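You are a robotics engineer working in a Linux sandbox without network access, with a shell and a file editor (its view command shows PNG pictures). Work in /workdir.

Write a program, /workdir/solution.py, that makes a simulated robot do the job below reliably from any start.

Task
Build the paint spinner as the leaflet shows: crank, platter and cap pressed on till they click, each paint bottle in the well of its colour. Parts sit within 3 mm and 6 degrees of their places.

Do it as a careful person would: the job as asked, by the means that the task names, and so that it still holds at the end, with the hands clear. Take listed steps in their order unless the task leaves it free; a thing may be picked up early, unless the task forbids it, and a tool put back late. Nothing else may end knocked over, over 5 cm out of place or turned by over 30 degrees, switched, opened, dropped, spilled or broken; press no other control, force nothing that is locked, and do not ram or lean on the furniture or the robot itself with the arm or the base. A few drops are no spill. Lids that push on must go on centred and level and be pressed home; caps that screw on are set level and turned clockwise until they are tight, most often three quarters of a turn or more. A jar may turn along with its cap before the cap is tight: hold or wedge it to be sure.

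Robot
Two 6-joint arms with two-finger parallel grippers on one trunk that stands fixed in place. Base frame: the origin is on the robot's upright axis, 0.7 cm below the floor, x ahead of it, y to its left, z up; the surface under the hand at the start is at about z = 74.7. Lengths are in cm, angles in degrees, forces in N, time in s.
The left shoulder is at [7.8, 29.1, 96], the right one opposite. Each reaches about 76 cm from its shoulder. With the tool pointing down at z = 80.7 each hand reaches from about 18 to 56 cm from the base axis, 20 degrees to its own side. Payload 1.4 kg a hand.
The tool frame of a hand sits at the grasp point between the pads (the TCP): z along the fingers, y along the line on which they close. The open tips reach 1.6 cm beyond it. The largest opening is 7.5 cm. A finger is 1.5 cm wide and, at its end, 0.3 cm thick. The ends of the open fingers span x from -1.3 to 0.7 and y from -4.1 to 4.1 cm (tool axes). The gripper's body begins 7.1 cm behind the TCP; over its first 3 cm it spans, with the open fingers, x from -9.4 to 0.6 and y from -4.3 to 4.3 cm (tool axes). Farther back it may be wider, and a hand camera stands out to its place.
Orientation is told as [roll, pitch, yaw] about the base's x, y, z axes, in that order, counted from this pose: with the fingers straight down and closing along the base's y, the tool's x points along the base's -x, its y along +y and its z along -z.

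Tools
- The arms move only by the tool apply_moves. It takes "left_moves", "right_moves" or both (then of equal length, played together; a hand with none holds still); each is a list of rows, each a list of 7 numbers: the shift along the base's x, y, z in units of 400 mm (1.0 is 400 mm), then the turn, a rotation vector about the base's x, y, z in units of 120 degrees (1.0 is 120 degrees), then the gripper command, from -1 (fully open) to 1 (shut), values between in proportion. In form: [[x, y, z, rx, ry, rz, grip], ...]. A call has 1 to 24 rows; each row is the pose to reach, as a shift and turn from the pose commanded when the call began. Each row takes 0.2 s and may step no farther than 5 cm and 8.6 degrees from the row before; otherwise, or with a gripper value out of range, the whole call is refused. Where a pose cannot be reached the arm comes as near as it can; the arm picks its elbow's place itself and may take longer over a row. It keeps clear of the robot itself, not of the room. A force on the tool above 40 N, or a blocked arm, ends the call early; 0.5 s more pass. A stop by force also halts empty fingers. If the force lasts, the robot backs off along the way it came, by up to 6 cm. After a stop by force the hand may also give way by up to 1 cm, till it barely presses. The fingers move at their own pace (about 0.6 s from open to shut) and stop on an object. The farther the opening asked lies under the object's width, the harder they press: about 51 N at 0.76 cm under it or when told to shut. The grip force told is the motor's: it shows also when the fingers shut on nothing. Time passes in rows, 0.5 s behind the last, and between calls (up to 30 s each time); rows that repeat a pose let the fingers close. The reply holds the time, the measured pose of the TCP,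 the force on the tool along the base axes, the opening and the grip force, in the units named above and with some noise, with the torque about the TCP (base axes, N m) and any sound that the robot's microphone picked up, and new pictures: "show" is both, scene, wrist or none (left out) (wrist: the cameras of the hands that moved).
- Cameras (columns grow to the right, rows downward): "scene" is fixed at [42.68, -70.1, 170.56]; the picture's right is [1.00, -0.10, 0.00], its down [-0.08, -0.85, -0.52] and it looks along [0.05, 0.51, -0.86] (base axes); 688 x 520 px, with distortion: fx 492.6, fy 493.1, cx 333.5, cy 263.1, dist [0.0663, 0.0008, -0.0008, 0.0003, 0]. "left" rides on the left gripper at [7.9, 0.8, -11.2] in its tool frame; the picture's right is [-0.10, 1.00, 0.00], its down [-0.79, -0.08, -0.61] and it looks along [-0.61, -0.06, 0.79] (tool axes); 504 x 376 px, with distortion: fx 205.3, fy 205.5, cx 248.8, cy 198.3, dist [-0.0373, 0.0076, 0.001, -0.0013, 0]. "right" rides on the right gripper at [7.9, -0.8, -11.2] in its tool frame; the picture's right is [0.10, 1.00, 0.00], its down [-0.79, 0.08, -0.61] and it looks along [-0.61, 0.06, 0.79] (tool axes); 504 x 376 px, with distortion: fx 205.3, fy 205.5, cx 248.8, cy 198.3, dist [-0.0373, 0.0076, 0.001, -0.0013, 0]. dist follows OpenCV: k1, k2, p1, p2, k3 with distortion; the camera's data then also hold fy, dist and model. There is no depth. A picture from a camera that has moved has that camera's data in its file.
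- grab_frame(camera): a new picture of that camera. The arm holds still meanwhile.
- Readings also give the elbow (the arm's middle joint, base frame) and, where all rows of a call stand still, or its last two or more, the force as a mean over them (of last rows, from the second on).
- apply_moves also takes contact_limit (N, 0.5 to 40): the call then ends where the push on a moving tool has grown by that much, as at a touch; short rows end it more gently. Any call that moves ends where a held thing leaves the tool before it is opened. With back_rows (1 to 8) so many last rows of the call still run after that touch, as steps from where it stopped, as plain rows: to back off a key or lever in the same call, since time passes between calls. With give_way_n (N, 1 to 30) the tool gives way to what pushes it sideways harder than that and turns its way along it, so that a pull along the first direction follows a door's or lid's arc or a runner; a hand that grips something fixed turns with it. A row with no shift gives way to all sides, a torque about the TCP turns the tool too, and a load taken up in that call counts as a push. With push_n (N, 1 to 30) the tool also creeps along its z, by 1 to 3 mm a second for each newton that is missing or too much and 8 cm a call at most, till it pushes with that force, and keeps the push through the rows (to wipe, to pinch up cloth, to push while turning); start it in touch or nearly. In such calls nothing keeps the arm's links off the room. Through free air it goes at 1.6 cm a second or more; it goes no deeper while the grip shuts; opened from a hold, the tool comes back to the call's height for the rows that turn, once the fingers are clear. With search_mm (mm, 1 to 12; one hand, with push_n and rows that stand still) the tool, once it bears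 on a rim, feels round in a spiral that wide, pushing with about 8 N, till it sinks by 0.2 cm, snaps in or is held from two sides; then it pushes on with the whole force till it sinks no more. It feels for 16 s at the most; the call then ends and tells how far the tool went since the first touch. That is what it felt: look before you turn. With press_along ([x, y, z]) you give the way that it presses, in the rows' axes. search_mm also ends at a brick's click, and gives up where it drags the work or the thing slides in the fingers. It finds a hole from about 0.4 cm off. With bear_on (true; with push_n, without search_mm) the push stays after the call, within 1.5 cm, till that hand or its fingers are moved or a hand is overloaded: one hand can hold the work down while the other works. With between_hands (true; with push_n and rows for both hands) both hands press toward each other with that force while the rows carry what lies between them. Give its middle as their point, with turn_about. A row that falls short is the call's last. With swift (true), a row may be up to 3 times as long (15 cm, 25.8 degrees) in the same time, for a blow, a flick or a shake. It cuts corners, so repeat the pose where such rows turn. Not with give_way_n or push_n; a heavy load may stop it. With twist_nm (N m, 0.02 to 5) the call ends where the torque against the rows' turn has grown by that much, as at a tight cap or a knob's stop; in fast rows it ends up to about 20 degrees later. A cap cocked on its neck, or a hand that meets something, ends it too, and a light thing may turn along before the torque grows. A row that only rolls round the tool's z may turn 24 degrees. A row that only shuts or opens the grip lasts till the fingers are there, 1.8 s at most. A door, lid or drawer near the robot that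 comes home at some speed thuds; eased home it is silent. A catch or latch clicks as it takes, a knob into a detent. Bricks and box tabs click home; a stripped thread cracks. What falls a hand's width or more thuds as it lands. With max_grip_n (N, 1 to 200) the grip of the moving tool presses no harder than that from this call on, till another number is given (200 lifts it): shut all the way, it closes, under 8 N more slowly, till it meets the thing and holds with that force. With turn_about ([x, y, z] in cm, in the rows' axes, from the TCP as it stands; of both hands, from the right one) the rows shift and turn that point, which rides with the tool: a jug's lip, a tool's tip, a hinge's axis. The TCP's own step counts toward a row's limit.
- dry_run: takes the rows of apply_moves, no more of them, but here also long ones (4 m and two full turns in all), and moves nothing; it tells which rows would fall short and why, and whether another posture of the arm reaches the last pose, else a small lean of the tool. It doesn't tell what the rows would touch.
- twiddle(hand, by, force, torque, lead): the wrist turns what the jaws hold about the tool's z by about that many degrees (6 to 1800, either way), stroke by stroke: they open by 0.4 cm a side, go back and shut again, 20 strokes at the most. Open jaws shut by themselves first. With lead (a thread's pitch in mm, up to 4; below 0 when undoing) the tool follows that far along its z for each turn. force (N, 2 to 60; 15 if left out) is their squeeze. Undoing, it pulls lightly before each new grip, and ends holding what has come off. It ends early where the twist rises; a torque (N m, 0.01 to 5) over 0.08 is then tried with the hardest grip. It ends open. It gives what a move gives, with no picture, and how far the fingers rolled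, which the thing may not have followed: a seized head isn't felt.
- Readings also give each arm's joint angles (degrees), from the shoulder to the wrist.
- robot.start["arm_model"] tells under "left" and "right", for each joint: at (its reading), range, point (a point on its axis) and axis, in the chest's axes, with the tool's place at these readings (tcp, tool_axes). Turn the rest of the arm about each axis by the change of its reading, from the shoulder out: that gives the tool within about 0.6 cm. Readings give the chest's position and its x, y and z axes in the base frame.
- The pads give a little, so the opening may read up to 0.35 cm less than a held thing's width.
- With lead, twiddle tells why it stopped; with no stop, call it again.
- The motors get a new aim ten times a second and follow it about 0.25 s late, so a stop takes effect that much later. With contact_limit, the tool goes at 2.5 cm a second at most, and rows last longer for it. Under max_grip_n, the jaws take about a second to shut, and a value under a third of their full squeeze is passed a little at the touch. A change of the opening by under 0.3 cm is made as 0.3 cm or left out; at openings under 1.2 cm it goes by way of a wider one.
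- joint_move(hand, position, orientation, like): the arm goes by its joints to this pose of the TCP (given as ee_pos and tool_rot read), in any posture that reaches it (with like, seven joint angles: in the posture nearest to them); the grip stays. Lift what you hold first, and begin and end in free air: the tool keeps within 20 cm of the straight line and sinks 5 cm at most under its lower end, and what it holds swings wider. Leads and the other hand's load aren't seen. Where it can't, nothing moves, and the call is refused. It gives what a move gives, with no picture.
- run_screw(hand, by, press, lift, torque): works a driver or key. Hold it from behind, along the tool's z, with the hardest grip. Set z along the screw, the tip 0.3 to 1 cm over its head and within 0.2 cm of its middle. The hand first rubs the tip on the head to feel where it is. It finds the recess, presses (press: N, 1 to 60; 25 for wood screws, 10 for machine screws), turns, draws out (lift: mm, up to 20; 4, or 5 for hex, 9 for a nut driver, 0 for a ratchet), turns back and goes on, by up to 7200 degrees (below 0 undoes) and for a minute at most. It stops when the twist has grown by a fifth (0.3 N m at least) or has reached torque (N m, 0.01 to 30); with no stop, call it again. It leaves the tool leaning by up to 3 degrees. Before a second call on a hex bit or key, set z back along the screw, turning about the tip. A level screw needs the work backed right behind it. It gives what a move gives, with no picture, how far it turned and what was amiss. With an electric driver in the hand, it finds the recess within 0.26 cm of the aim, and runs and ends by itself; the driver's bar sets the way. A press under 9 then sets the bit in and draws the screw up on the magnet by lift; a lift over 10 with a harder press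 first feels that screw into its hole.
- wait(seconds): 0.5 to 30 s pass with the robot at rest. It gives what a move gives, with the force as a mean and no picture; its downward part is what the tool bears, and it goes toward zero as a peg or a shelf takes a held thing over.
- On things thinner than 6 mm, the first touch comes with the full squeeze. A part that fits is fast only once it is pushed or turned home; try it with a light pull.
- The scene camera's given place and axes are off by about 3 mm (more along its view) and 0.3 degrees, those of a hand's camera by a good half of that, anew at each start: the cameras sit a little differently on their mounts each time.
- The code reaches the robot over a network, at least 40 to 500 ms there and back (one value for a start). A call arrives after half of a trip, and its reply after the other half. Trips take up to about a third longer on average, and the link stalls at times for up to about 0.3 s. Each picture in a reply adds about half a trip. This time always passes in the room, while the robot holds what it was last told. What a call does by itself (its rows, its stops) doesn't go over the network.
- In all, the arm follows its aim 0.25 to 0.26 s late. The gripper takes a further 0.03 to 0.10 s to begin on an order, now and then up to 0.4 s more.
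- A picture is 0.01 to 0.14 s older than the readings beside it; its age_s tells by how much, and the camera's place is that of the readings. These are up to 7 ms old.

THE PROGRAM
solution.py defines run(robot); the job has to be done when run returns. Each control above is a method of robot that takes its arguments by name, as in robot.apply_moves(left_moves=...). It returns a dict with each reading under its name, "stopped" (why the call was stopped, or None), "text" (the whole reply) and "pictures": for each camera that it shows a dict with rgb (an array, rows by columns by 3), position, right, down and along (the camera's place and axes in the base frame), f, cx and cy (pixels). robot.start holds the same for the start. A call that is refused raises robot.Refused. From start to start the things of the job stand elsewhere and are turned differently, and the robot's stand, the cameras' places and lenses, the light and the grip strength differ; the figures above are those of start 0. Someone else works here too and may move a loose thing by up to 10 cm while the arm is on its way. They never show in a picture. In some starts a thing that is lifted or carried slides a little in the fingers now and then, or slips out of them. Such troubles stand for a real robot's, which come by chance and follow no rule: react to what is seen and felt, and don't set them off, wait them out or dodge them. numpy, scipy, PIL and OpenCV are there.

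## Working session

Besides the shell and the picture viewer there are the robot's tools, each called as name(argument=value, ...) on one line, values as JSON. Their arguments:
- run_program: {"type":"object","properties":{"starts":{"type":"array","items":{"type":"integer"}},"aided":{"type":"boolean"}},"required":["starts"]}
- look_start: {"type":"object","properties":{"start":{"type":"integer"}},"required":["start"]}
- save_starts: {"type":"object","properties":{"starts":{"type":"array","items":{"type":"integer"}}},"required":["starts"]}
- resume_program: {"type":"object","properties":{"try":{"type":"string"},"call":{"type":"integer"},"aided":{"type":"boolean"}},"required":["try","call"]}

Start 0 reads:
time: 0.0
left_ee_pos: [29.37, 15.72, 103.06]
left_tool_rot: [-0.5, 0.1, -0.3]
left_ft_force: [-0.1, 0.5, 0.1]
left_moment: [0.01, 0.0, -0.01]
left_finger_gap: 7.5
left_grasp_force: 0.1
left_joint angles: [27.0, 9.7, 0.0, 82.5, 87.7, 89.6, 26.7]
left_elbow: [11.71, 27.1, 122.01]
right_ee_pos: [27.15, -44.61, 101.86]
right_tool_rot: [-0.5, 0.0, -0.2]
right_ft_force: [1.0, -0.3, 0.3]
right_moment: [0.0, 0.0, -0.01]
right_finger_gap: 7.5
right_grasp_force: 0.0
right_joint angles: [-29.5, 5.2, 0.0, 90.4, 84.2, 90.5, -29.3]
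right_elbow: [9.81, -32.2, 122.32]
chest position: [0.0, -0.0, 96.0]
chest axes: [[1.0, 0.0, 0.0], [0.0, 1.0, 0.0], [0.0, 0.0, 1.0]]
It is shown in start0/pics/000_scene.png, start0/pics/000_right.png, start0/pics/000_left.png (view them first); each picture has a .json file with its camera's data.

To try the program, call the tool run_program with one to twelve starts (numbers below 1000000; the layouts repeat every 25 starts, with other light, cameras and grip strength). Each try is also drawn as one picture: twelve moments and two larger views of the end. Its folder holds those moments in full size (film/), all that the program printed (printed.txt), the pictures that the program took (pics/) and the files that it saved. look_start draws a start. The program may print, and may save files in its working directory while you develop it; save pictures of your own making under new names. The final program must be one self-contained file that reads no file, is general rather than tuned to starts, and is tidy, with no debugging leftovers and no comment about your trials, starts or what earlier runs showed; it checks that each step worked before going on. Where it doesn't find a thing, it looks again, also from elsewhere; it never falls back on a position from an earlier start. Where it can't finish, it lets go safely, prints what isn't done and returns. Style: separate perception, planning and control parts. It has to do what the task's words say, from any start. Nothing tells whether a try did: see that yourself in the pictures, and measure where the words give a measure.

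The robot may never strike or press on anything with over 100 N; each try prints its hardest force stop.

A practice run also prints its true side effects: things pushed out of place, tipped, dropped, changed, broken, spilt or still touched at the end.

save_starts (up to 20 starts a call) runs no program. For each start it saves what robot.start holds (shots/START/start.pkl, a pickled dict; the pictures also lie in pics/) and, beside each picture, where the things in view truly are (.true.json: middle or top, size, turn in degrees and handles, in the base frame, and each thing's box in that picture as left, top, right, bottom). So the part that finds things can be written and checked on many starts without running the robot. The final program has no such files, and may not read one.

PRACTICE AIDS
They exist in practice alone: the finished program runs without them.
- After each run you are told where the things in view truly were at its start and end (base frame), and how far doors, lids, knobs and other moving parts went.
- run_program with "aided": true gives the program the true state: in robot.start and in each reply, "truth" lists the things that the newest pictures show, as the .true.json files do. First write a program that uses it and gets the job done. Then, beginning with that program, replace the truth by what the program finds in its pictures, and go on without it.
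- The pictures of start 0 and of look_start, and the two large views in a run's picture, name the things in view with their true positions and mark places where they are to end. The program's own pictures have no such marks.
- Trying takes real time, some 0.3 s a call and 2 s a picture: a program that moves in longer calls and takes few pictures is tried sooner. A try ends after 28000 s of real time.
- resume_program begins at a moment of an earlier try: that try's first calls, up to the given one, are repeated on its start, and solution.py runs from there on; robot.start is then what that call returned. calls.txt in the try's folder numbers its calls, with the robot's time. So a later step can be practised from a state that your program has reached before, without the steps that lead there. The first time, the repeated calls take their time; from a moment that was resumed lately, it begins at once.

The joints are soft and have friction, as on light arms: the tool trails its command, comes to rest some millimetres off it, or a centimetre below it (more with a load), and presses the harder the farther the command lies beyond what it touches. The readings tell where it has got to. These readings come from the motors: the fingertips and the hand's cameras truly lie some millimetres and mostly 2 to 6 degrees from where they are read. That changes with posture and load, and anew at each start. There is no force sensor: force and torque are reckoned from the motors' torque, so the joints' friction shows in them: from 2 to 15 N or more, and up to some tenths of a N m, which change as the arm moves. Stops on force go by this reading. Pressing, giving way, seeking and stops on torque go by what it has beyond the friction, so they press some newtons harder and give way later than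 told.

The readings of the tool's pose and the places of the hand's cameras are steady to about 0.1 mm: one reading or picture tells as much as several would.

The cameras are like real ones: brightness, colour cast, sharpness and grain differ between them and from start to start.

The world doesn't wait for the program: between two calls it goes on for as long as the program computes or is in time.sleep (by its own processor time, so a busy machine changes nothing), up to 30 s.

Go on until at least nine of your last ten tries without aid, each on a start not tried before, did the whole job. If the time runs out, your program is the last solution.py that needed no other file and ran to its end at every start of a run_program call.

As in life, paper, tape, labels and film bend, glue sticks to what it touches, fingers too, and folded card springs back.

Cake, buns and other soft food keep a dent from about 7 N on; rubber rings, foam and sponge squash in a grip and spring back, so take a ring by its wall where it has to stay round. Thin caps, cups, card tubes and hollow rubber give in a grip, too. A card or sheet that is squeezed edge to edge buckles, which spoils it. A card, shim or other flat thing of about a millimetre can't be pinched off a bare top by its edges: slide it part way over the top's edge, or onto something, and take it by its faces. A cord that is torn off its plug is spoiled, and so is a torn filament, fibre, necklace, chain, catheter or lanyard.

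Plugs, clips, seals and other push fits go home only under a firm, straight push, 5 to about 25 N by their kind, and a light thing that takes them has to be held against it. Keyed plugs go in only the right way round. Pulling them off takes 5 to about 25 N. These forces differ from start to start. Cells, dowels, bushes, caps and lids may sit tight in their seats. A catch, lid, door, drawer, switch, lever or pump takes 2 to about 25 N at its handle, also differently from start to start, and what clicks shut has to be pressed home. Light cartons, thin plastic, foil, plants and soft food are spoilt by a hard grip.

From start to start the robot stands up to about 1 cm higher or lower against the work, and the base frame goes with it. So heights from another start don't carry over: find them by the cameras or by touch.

```bash
cd /workdir; ls -laR . | head -50; cat start0/pics/*.json; nproc; python3 -c "import cv2, scipy, numpy; print(cv2.__version__, scipy.__version__, numpy.__version__)"; pip list 2>/dev/null
```

```text
.:
total 16
drwxr-xr-x  4 agent agent 4096 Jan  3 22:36 .
drwxr-xr-x 22 root  root  4096 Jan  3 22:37 ..
drwxr-xr-x  2 agent agent 4096 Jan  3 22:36 pics
drwxr-xr-x  3 agent agent 4096 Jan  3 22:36 start0

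./pics:
total 8
drwxr-xr-x 2 agent agent 4096 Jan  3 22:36 .
drwxr-xr-x 4 agent agent 4096 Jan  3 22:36 ..

./start0:
total 12
drwxr-xr-x 3 agent agent 4096 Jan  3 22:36 .
drwxr-xr-x 4 agent agent 4096 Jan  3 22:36 ..
drwxr-xr-x 2 agent agent 4096 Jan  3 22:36 pics

./start0/pics:
total 1016
drwxr-xr-x 2 agent agent   4096 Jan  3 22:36 .
drwxr-xr-x 3 agent agent   4096 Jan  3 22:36 ..
-rw-r--r-- 1 agent agent    275 Jan  1  1970 000_left.json
-rw-r--r-- 1 agent agent 262300 Jan  1  1970 000_left.png
-rw-r--r-- 1 agent agent    275 Jan  1  1970 000_right.json
-rw-r--r-- 1 agent agent 307406 Jan  1  1970 000_right.png
-rw-r--r-- 1 agent agent    274 Jan  1  1970 000_scene.json
-rw-r--r-- 1 agent agent 438818 Jan  1  1970 000_scene.png
{"position": [21.56, 16.53, 114.38], "right": [0.1011, 0.9948, -0.0079], "down": [0.7873, -0.0751, 0.612], "along": [0.6082, -0.0682, -0.7908], "f": 205.3, "cx": 248.8, "cy": 198.3, "fy": 205.5, "dist": [-0.0373, 0.0076, 0.001, -0.0013, 0], "model": "radial", "age_s": 0.028}{"position": [19.22, -45.37, 112.97], "right": [-0.0945, 0.9955, -0.0094], "down": [0.7871, 0.0804, 0.6116], "along": [0.6097, 0.0504, -0.7911], "f": 205.3, "cx": 248.8, "cy": 198.3, "fy": 205.5, "dist": [-0.0373, 0.0076, 0.001, -0.0013, 0], "model": "radial", "age_s": 0.05}{"position": [42.68, -70.1, 170.56], "right": [0.9953, -0.0964, 0.0], "down": [-0.0826, -0.8525, -0.5161], "along": [0.0498, 0.5137, -0.8565], "f": 492.6, "cx": 333.5, "cy": 263.1, "fy": 493.1, "dist": [0.0663, 0.0008, -0.0008, 0.0003, 0], "model": "radial", "age_s": 0.119}2
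4.12.0 1.16.1 2.3.5
```

View /workdir/start0/pics/000_scene.png

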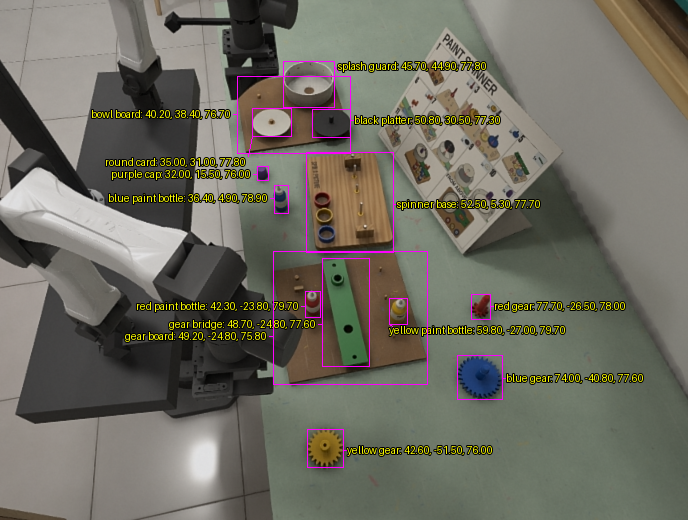

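View /workdir/start0/pics/000_right.png

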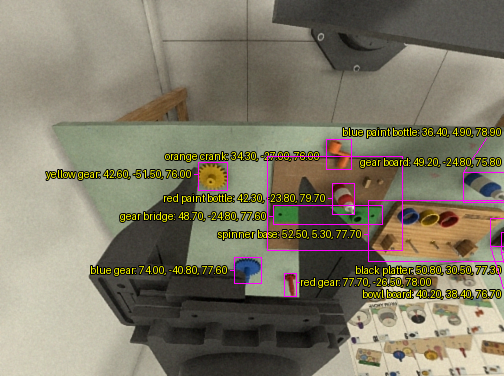

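View /workdir/start0/pics/000_left.png

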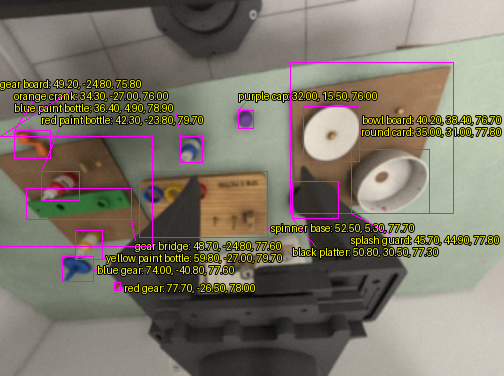

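save_starts(starts=[0,1,2,3,4,5,6,7,8,9,10,11])

```text
shots/0: start.pkl, pics/000_scene.true.json, pics/000_right.true.json, pics/000_left.true.json
shots/1: start.pkl, pics/000_scene.true.json, pics/000_right.true.json, pics/000_left.true.json
shots/2: start.pkl, pics/000_scene.true.json, pics/000_right.true.json, pics/000_left.true.json
shots/3: start.pkl, pics/000_scene.true.json, pics/000_right.true.json, pics/000_left.true.json
shots/4: start.pkl, pics/000_scene.true.json, pics/000_right.true.json, pics/000_left.true.json
shots/5: start.pkl, pics/000_scene.true.json, pics/000_right.true.json, pics/000_left.true.json
shots/6: start.pkl, pics/000_scene.true.json, pics/000_right.true.json, pics/000_left.true.json
shots/7: start.pkl, pics/000_scene.true.json, pics/000_right.true.json, pics/000_left.true.json
shots/8: start.pkl, pics/000_scene.true.json, pics/000_right.true.json, pics/000_left.true.json
shots/9: start.pkl, pics/000_scene.true.json, pics/000_right.true.json, pics/000_left.true.json
shots/10: start.pkl, pics/000_scene.true.json, pics/000_right.true.json, pics/000_left.true.json
shots/11: start.pkl, pics/000_scene.true.json, pics/000_right.true.json, pics/000_left.true.json
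```

look_start(start=1)

```text
time: 0.0
left_ee_pos: [30.48, 13.96, 96.72]
left_tool_rot: [0.0, -0.4, -0.2]
left_ft_force: [0.0, 0.5, -0.2]
left_moment: [-0.01, -0.01, 0.0]
left_finger_gap: 7.5
left_grasp_force: 0.1
left_joint angles: [29.2, 12.5, 0.0, 93.6, 73.7, 90.2, 28.9]
left_elbow: [12.69, 26.2, 121.8]
right_ee_pos: [27.2, -44.56, 96.63]
right_tool_rot: [-0.3, 0.4, -0.2]
right_ft_force: [0.6, -0.1, 0.0]
right_moment: [0.0, -0.01, 0.0]
right_finger_gap: 7.5
right_grasp_force: 0.0
right_joint angles: [-29.4, 5.2, 0.0, 102.4, 72.6, 90.4, -29.2]
right_elbow: [9.8, -32.2, 122.29]
chest position: [-0.02, -0.01, 95.99]
chest axes: [[1.0, -0.0002, 0.0], [0.0002, 1.0, 0.0], [0.0, 0.0, 1.0]]
pictures: runs/002_start1/pics/000_scene.png, runs/002_start1/pics/000_right.png, runs/002_start1/pics/000_left.png
```

```bash
cd /workdir; cat shots/0/pics/000_scene.true.json; echo; cat shots/0/pics/000_right.true.json; python3 -c "
import pickle
s=pickle.load(open('shots/0/start.pkl','rb'))
for k,v in s.items():
    if k=='pictures':
        for c,p in v.items():
            print(c,{a:(b if a!='rgb' else b.shape) for a,b in p.items()})
    else: print(k,v)
"
```

```text
{"time_s": 0.0, "things": [{"name": "spinner base", "centre": [52.5, 5.3, 77.7], "size": [28.0, 18.0, 6.1], "yaw": -89.0, "tilt": 0, "foot_top_z": [74.7, 80.8], "box": [306, 152, 393, 252]}, {"name": "red gear", "centre": [77.7, -26.5, 78.0], "size": [3.6, 3.4, 6.6], "yaw": -136.0, "tilt": 0, "foot_top_z": [74.7, 81.3], "box": [471, 294, 490, 319]}, {"name": "yellow gear", "centre": [42.6, -51.5, 76.0], "size": [6.5, 6.5, 2.7], "yaw": 65.0, "tilt": 0, "foot_top_z": [74.7, 77.4], "box": [307, 429, 343, 467]}, {"name": "blue gear", "centre": [74.0, -40.8, 77.6], "size": [8.4, 8.3, 5.8], "yaw": 41.0, "tilt": 0, "foot_top_z":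 [74.7, 80.5], "box": [457, 355, 502, 399]}, {"name": "gear bridge", "centre": [48.7, -24.8, 77.6], "size": [24.4, 5.0, 1.8], "yaw": -84.0, "tilt": 0, "foot_top_z": [76.7, 78.5], "box": [322, 258, 369, 366]}, {"name": "splash guard", "centre": [45.7, 44.9, 77.8], "size": [13.9, 13.9, 4.6], "yaw": -84.0, "tilt": 0, "foot_top_z": [75.5, 80.1], "box": [283, 61, 334, 107]}, {"name": "round card", "centre": [35.0, 31.0, 77.8], "size": [10.0, 10.0, 0.2], "yaw": -84.0, "tilt": 0, "foot_top_z": [77.7, 77.8], "box": [252, 108, 291, 136]}, {"name": "red paint bottle", "centre": [42.3, -23.8, 79.7], "size": [3.0, 3.0, 8.4], "yaw": -173.0, "tilt": 0, "foot_top_z": [75.5, 83.9], "box": [305, 291, 320, 317]}, {"name": "yellow paint bottle", "centre": [59.8, -27.0, 79.7], "size": [3.0, 3.0, 8.4], "yaw": 23.0, "tilt": 0, "foot_top_z": [75.5, 83.9], "box": [389, 298, 407, 324]}, {"name": "blue paint bottle", "centre": [36.4, 4.9, 78.9], "size": [3.0, 3.0, 8.4], "yaw": 145.0, "tilt": 0, "foot_top_z": [74.7, 83.1], "box": [274, 185, 288, 213]}, {"name": "orange crank", "centre": [34.3, -27.0, 76.0], "size": [4.8, 2.2, 4.6], "yaw": 83.0, "tilt": 90, "foot_top_z": [74.5, 77.6]}, {"name": "black platter", "centre": [50.8, 30.5, 77.3], "size": [10.4, 10.4, 3.6], "yaw": 77.0, "tilt": 0, "foot_top_z": [75.5, 79.1], "box": [312, 109, 350, 137]}, {"name": "purple cap", "centre": [32.0, 15.5, 76.0], "size": [2.8, 2.8, 2.7], "yaw": 120.0, "tilt": 0, "foot_top_z": [74.7, 77.4], "box": [257, 166, 268, 180]}, {"name": "bowl board", "centre": [40.2, 38.4, 76.7], "size": [27.0, 28.0, 4.0], "yaw": -84.0, "tilt": 0, "foot_top_z": [74.7, 78.7], "box": [237, 76, 350, 153]}, {"name": "gear board", "centre": [49.2, -24.8, 75.8], "size": [26.0, 28.0, 2.2], "yaw": -84.0, "tilt": 0, "foot_top_z": [74.7, 76.9], "box":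 [273, 251, 427, 384]}]}
{"time_s": 0.0, "things": [{"name": "spinner base", "centre": [52.5, 5.3, 77.7], "size": [28.0, 18.0, 6.1], "yaw": -89.0, "tilt": 0, "foot_top_z": [74.7, 80.8], "box": [368, 200, 507, 261]}, {"name": "red gear", "centre": [77.7, -26.5, 78.0], "size": [3.6, 3.4, 6.6], "yaw": -136.0, "tilt": 0, "foot_top_z": [74.7, 81.3], "box": [284, 273, 296, 296]}, {"name": "yellow gear", "centre": [42.6, -51.5, 76.0], "size": [6.5, 6.5, 2.7], "yaw": 65.0, "tilt": 0, "foot_top_z": [74.7, 77.4], "box": [198, 162, 227, 190]}, {"name": "blue gear", "centre": [74.0, -40.8, 77.6], "size": [8.4, 8.3, 5.8], "yaw": 41.0, "tilt": 0, "foot_top_z": [74.7, 80.5], "box": [234, 257, 261, 283]}, {"name": "gear bridge", "centre": [48.7, -24.8, 77.6], "size": [24.4, 5.0, 1.8], "yaw": -84.0, "tilt": 0, "foot_top_z": [76.7, 78.5], "box": [273, 205, 382, 224]}, {"name": "splash guard", "centre": [45.7, 44.9, 77.8], "size": [13.9, 13.9, 4.6], "yaw": -84.0, "tilt": 0, "foot_top_z": [75.5, 80.1]}, {"name": "round card", "centre": [35.0, 31.0, 77.8], "size": [10.0, 10.0, 0.2], "yaw": -84.0, "tilt": 0, "foot_top_z": [77.7, 77.8]}, {"name": "red paint bottle", "centre": [42.3, -23.8, 79.7], "size": [3.0, 3.0, 8.4], "yaw": -173.0, "tilt": 0, "foot_top_z": [75.5, 83.9], "box": [332, 183, 354, 214]}, {"name": "yellow paint bottle", "centre": [59.8, -27.0, 79.7], "size": [3.0, 3.0, 8.4], "yaw": 23.0, "tilt": 0, "foot_top_z": [75.5, 83.9]}, {"name": "blue paint bottle", "centre": [36.4, 4.9, 78.9], "size": [3.0, 3.0, 8.4], "yaw": 145.0, "tilt": 0, "foot_top_z": [74.7, 83.1], "box": [463, 172, 509, 202]}, {"name": "orange crank", "centre": [34.3, -27.0, 76.0], "size": [4.8, 2.2, 4.6], "yaw": 83.0, "tilt": 90, "foot_top_z": [74.5, 77.6], "box": [326, 139, 351, 169]}, {"name": "black platter", "centre":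 [50.8, 30.5, 77.3], "size": [10.4, 10.4, 3.6], "yaw": 77.0, "tilt": 0, "foot_top_z": [75.5, 79.1], "box": [501, 232, 517, 252]}, {"name": "purple cap", "centre": [32.0, 15.5, 76.0], "size": [2.8, 2.8, 2.7], "yaw": 120.0, "tilt": 0, "foot_top_z": [74.7, 77.4]}, {"name": "bowl board", "centre": [40.2, 38.4, 76.7], "size": [27.0, 28.0, 4.0], "yaw": -84.0, "tilt": 0, "foot_top_z": [74.7, 78.7], "box": [490, 218, 517, 246]}, {"name": "gear board", "centre": [49.2, -24.8, 75.8], "size": [26.0, 28.0, 2.2], "yaw": -84.0, "tilt": 0, "foot_top_z": [74.7, 76.9], "box": [267, 156, 402, 250]}]}stopped None
text time: 0.0
left_ee_pos: [29.37, 15.72, 103.06]
left_tool_rot: [-0.5, 0.1, -0.3]
left_ft_force: [-0.1, 0.5, 0.1]
left_moment: [0.01, 0.0, -0.01]
left_finger_gap: 7.5
left_grasp_force: 0.1
left_joint angles: [27.0, 9.7, 0.0, 82.5, 87.7, 89.6, 26.7]
left_elbow: [11.71, 27.1, 122.01]
right_ee_pos: [27.15, -44.61, 101.86]
right_tool_rot: [-0.5, 0.0, -0.2]
right_ft_force: [1.0, -0.3, 0.3]
right_moment: [0.0, 0.0, -0.01]
right_finger_gap: 7.5
right_grasp_force: 0.0
right_joint angles: [-29.5, 5.2, 0.0, 90.4, 84.2, 90.5, -29.3]
right_elbow: [9.81, -32.2, 122.32]
chest position: [0.0, -0.0, 96.0]
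chest axes: [[1.0, 0.0, 0.0], [0.0, 1.0, 0.0], [0.0, 0.0, 1.0]]
time 0.0
left_ee_pos [29.37, 15.72, 103.06]
left_tool_rot [-0.5, 0.1, -0.3]
left_ft_force [-0.1, 0.5, 0.1]
left_moment [0.01, 0.0, -0.01]
left_finger_gap 7.5
left_grasp_force 0.1
left_joint angles [27.0, 9.7, 0.0, 82.5, 87.7, 89.6, 26.7]
left_elbow [11.71, 27.1, 122.01]
right_ee_pos [27.15, -44.61, 101.86]
right_tool_rot [-0.5, 0.0, -0.2]
right_ft_force [1.0, -0.3, 0.3]
right_moment [0.0, 0.0, -0.01]
right_finger_gap 7.5
right_grasp_force 0.0
right_joint angles [-29.5, 5.2, 0.0, 90.4, 84.2, 90.5, -29.3]
right_elbow [9.81, -32.2, 122.32]
chest position [0.0, -0.0, 96.0]
chest axes [[1.0, 0.0, 0.0], [0.0, 1.0, 0.0], [0.0, 0.0, 1.0]]
scene {'position': array([ 42.68, -70.1 , 170.56]), 'right': array([ 0.9953, -0.0964,  0.    ]), 'down': array([-0.0826, -0.8525, -0.5161]), 'along': array([ 0.0498,  0.5137, -0.8565]), 'f': 492.6, 'cx': 333.5, 'cy': 263.1, 'fy': 493.1, 'dist': array([ 0.0663,  0.0008, -0.0008,  0.0003,  0.    ]), 'model': 'radial', 'age_s': 0.119, 'rgb': (520, 688, 3)}
right {'position': array([ 19.22, -45.37, 112.97]), 'right': array([-0.0945,  0.9955, -0.0094]), 'down': array([0.7871, 0.0804, 0.6116]), 'along': array([ 0.6097,  0.0504, -0.7911]), 'f': 205.3, 'cx': 248.8, 'cy': 198.3, 'fy': 205.5, 'dist': array([-0.0373,  0.0076,  0.001 , -0.0013,  0.    ]), 'model': 'radial', 'age_s': 0.05, 'rgb': (376, 504, 3)}
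left {'position': array([ 21.56,  16.53, 114.38]), 'right': array([ 0.1011,  0.9948, -0.0079]), 'down': array([ 0.7873, -0.0751,  0.612 ]), 'along': array([ 0.6082, -0.0682, -0.7908]), 'f': 205.3, 'cx': 248.8, 'cy': 198.3, 'fy': 205.5, 'dist': array([-0.0373,  0.0076,  0.001 , -0.0013,  0.    ]), 'model': 'radial', 'age_s': 0.028, 'rgb': (376, 504, 3)}
arm_model {'left': {'at': [27.0, 9.71, 0.0, 82.47, 87.67, 89.56, 26.74], 'range': [[-148.0, 173.0], [-88.0, 118.0], [0.0, 0.0], [2.0, 175.0], [-88.0, 88.0], [2.0, 178.0], [-118.0, 118.0]], 'point': [[6.0, 30.0, -4.09], [7.78, 29.09, 0.0], [7.78, 29.09, 0.0], [11.75, 27.07, 26.02], [33.76, 15.85, 31.09], [37.3, 14.05, 23.7], [33.78, 15.81, 20.16]], 'axis': [[0.0, 0.0, -1.0], [0.454, 0.891, 0.0], [0.0, 0.0, 0.0], [0.454, 0.891, 0.0], [0.454, 0.891, 0.0], [0.891, -0.454, 0.0027], [0.0011, 0.0081, 1.0]], 'slides': [False, False, False, False, False, False, False], 'tcp': [29.36, 15.73, 7.06], 'tool_axes': [[-1.0, 0.0047, 0.0011], [0.0047, 1.0, -0.0081], [-0.0011, -0.0081, -1.0]]}, 'right': {'at': [-29.5, 5.16, 0.0, 90.41, 84.16, 90.47, -29.27], 'range': [[-148.0, 173.0], [-88.0, 118.0], [0.0, 0.0], [2.0, 175.0], [-88.0, 88.0], [2.0, 178.0], [-118.0, 118.0]], 'point': [[6.0, -30.0, -4.09], [7.74, -30.98, 0.0], [7.74, -30.98, 0.0], [9.81, -32.15, 26.29], [31.54, -44.45, 29.89], [35.01, -46.41, 22.5], [31.57, -44.5, 18.96]], 'axis': [[0.0, 0.0, 1.0], [0.4924, 0.8704, 0.0], [0.0, 0.0, 0.0], [0.4924, 0.8704, 0.0], [0.4924, 0.8704, 0.0], [-0.8704, 0.4924, -0.0047], [0.0, -0.0094, -1.0]], 'slides': [False, False, False, False, False, False, False], 'tcp': [27.17, -44.6, 5.86], 'tool_axes': [[-1.0, 0.0041, -0.0001], [0.0041, 0.9999, -0.0094], [0.0, -0.0094, -1.0]]}}
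```

View /workdir/runs/002_start1/pics/000_scene.png

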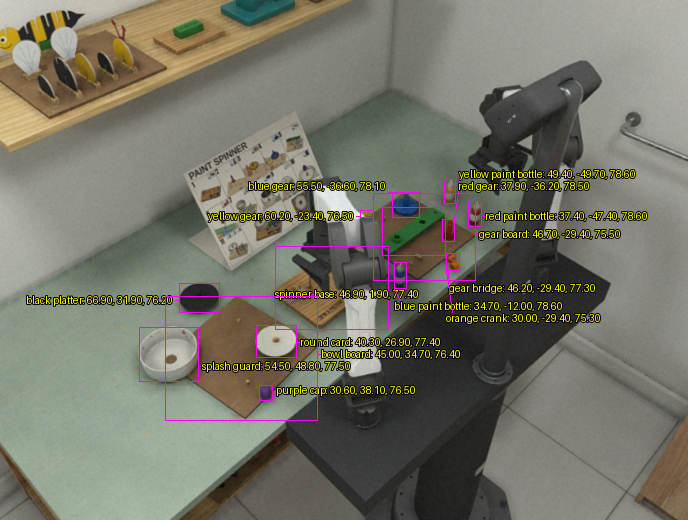

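save_starts(starts=[12,13,14,15,16,17,18,19,20,21,22,23,24])

```text
shots/12: start.pkl, pics/000_scene.true.json, pics/000_right.true.json, pics/000_left.true.json
shots/13: start.pkl, pics/000_scene.true.json, pics/000_right.true.json, pics/000_left.true.json
shots/14: start.pkl, pics/000_scene.true.json, pics/000_right.true.json, pics/000_left.true.json
shots/15: start.pkl, pics/000_scene.true.json, pics/000_right.true.json, pics/000_left.true.json
shots/16: start.pkl, pics/000_scene.true.json, pics/000_right.true.json, pics/000_left.true.json
shots/17: start.pkl, pics/000_scene.true.json, pics/000_right.true.json, pics/000_left.true.json
shots/18: start.pkl, pics/000_scene.true.json, pics/000_right.true.json, pics/000_left.true.json
shots/19: start.pkl, pics/000_scene.true.json, pics/000_right.true.json, pics/000_left.true.json
shots/20: start.pkl, pics/000_scene.true.json, pics/000_right.true.json, pics/000_left.true.json
shots/21: start.pkl, pics/000_scene.true.json, pics/000_right.true.json, pics/000_left.true.json
shots/22: start.pkl, pics/000_scene.true.json, pics/000_right.true.json, pics/000_left.true.json
shots/23: start.pkl, pics/000_scene.true.json, pics/000_right.true.json, pics/000_left.true.json
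shots/24: start.pkl, pics/000_scene.true.json, pics/000_right.true.json, pics/000_left.true.json
```

```bash
cd /workdir; mkdir -p dev view; cat > dev/sheet.py <<'E'
import pickle,cv2,numpy as np,json
for g in range(0,25,6):
    ims=[]
    for s in range(g,g+6):
        if s<25:
            im=pickle.load(open(f'shots/{s}/start.pkl','rb'))['pictures']['scene']['rgb'][:,:,::-1].copy()
            print(s,im.shape)
            im=cv2.resize(im,(688,520))
            cv2.putText(im,str(s),(5,25),0,1,(0,0,255),2)
        else: im=np.zeros((520,688,3),np.uint8)
        ims.append(im)
    cv2.imwrite(f'view/sheet{g}.png',np.vstack([np.hstack(ims[:3]),np.hstack(ims[3:])]))
E
python3 dev/sheet.py; cat > dev/tr.py <<'E'
import json,glob,pickle,numpy as np
def truth(s):
    d={}
    for f in glob.glob(f'/workdir/shots/{s}/pics/*.true.json'):
        for t in json.load(open(f))['things']: d[t['name']]=t
    return d
if __name__=='__main__':
    T=[truth(s) for s in range(25)]
    names=sorted({n for t in T for n in t})
    for n in names:
        print(n)
        for s,t in enumerate(T):
            if n in t:
                q=t[n]; print('  ',s,q['centre'],q['size'],q['yaw'],q['tilt'],q['foot_top_z'],{k:v for k,v in q.items() if k not in('name','centre','size','yaw','tilt','foot_top_z','box')} or '')
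E
python3 dev/tr.py > view/truth.txt; grep -v '^  ' view/truth.txt; grep -A25 -E '^(spinner base|orange crank)' view/truth.txt
```

```text
0 (520, 688, 3)
1 (520, 688, 3)
2 (520, 688, 3)
3 (520, 688, 3)
4 (520, 688, 3)
5 (520, 688, 3)
6 (520, 688, 3)
7 (520, 688, 3)
8 (520, 688, 3)
9 (520, 688, 3)
10 (520, 688, 3)
11 (520, 688, 3)
12 (520, 688, 3)
13 (520, 688, 3)
14 (520, 688, 3)
15 (520, 688, 3)
16 (520, 688, 3)
17 (520, 688, 3)
18 (520, 688, 3)
19 (520, 688, 3)
20 (520, 688, 3)
21 (520, 688, 3)
22 (520, 688, 3)
23 (520, 688, 3)
24 (520, 688, 3)
black platter
blue gear
blue paint bottle
bowl board
gear board
gear bridge
orange crank
purple cap
red gear
red paint bottle
round card
spinner base
splash guard
yellow gear
yellow paint bottle
orange crank
   0 [34.3, -27.0, 76.0] [4.8, 2.2, 4.6] 83.0 90 [74.5, 77.6] 
   1 [30.0, -29.4, 75.3] [4.8, 2.2, 4.6] -2.0 89 [74.0, 76.7] 
   2 [33.6, -14.4, 75.8] [4.8, 2.2, 4.6] 60.0 89 [74.4, 77.2] 
   3 [27.3, -18.8, 75.8] [4.8, 2.2, 4.6] -171.0 90 [73.9, 77.7] 
   4 [52.4, -50.7, 74.8] [4.8, 2.2, 4.6] -33.0 89 [73.5, 76.2] 
   5 [61.9, -38.0, 75.1] [4.8, 2.2, 4.6] 126.0 89 [73.7, 76.5] 
   6 [58.5, -22.5, 74.8] [4.8, 2.2, 4.6] -164.0 89 [73.7, 76.0] 
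   7 [47.6, -11.1, 76.4] [4.8, 2.2, 4.6] 63.0 89 [75.0, 77.7] 
   8 [34.6, -37.7, 75.3] [4.8, 2.2, 4.6] -173.0 89 [73.9, 76.6] 
   9 [41.1, -10.8, 76.4] [4.8, 2.2, 4.6] -9.0 89 [75.0, 77.8] 
   10 [36.9, -32.7, 75.4] [4.8, 2.2, 4.6] -108.0 89 [74.0, 76.7] 
   11 [29.7, -39.2, 74.8] [4.8, 2.2, 4.6] 134.0 89 [73.4, 76.2] 
   12 [27.7, -30.9, 74.6] [4.8, 2.2, 4.6] 124.0 89 [73.2, 76.0] 
   13 [36.3, -34.1, 75.0] [4.8, 2.2, 4.6] 126.0 89 [73.6, 76.4] 
   14 [33.4, -31.1, 75.9] [4.8, 2.2, 4.6] -133.0 89 [74.5, 77.2] 
   15 [31.5, -12.6, 76.7] [4.8, 2.2, 4.6] 40.0 89 [75.3, 78.1] 
   16 [29.9, 17.3, 75.9] [4.8, 2.2, 4.6] -40.0 89 [74.6, 77.3] 
   17 [31.5, -33.8, 76.0] [4.8, 2.2, 4.6] 176.0 90 [74.1, 77.9] 
   18 [30.7, -26.9, 75.3] [4.8, 2.2, 4.6] -116.0 90 [73.3, 77.2] 
   19 [60.4, -25.1, 74.6] [4.8, 2.2, 4.6] -90.0 89 [73.2, 76.0] 
   20 [35.6, 0.2, 74.3] [4.8, 2.2, 4.6] -157.0 89 [72.9, 75.7] 
   21 [33.0, 12.4, 75.3] [4.8, 2.2, 4.6] -27.0 89 [73.9, 76.7] 
   22 [32.5, -16.7, 75.4] [4.8, 2.2, 4.6] 0.0 89 [74.2, 76.5] 
   23 [41.1, 0.7, 75.3] [4.8, 2.2, 4.6] 80.0 89 [73.9, 76.7] 
   24 [32.4, -2.8, 75.5] [4.8, 2.2, 4.6] 129.0 89 [74.1, 76.8] 
--
spinner base
   0 [52.5, 5.3, 77.7] [28.0, 18.0, 6.1] -89.0 0 [74.7, 80.8] 
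   1 [46.9, 1.9, 77.4] [28.0, 18.0, 6.1] -86.0 0 [74.4, 80.5] 
   2 [53.2, -1.2, 77.8] [28.0, 18.0, 6.1] -93.0 0 [74.8, 80.9] 
   3 [45.4, 9.3, 77.4] [28.0, 18.0, 6.1] -85.0 0 [74.4, 80.5] 
   4 [50.3, -4.4, 76.9] [28.0, 18.0, 6.1] -91.0 0 [73.8, 79.9] 
   5 [47.8, -5.4, 77.1] [28.0, 18.0, 6.1] -90.0 0 [74.1, 80.2] 
   6 [48.6, -1.5, 76.3] [28.0, 18.0, 6.1] -91.0 0 [73.2, 79.3] 
   7 [47.2, 11.7, 77.6] [28.0, 18.0, 6.1] -99.0 0 [74.6, 80.7] 
   8 [51.9, 13.3, 77.3] [28.0, 18.0, 6.1] -86.0 0 [74.3, 80.4] 
   9 [51.3, 15.5, 77.7] [28.0, 18.0, 6.1] -89.0 0 [74.6, 80.7] 
   10 [51.5, -2.8, 76.6] [28.0, 18.0, 6.1] -91.0 0 [73.6, 79.7] 
   11 [52.9, 5.7, 76.8] [28.0, 18.0, 6.1] -91.0 0 [73.8, 79.9] 
   12 [51.0, -3.3, 76.7] [28.0, 18.0, 6.1] -85.0 0 [73.6, 79.7] 
   13 [49.0, -4.3, 76.3] [28.0, 18.0, 6.1] -89.0 0 [73.2, 79.3] 
   14 [50.5, 3.1, 77.9] [28.0, 18.0, 6.1] -84.0 0 [74.9, 81.0] 
   15 [46.6, 5.6, 77.9] [28.0, 18.0, 6.1] -93.0 0 [74.9, 81.0] 
   16 [43.8, 7.6, 78.0] [28.0, 18.0, 6.1] -85.0 0 [74.9, 81.0] 
   17 [55.3, 0.3, 77.7] [28.0, 18.0, 6.1] -99.0 0 [74.6, 80.7] 
   18 [48.3, 15.8, 76.9] [28.0, 18.0, 6.1] -91.0 0 [73.8, 79.9] 
   19 [46.9, 0.6, 76.6] [28.0, 18.0, 6.1] -94.0 0 [73.6, 79.7] 
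   20 [55.9, 11.1, 76.4] [28.0, 18.0, 6.1] -91.0 0 [73.3, 79.4] 
   21 [48.2, -2.2, 77.4] [28.0, 18.0, 6.1] -95.0 0 [74.3, 80.4] 
   22 [49.8, 2.8, 76.8] [28.0, 18.0, 6.1] -93.0 0 [73.7, 79.8] 
   23 [57.9, 13.1, 77.4] [28.0, 18.0, 6.1] -89.0 0 [74.3, 80.4] 
   24 [49.2, -4.5, 77.5] [28.0, 18.0, 6.1] -87.0 0 [74.5, 80.6] 
```

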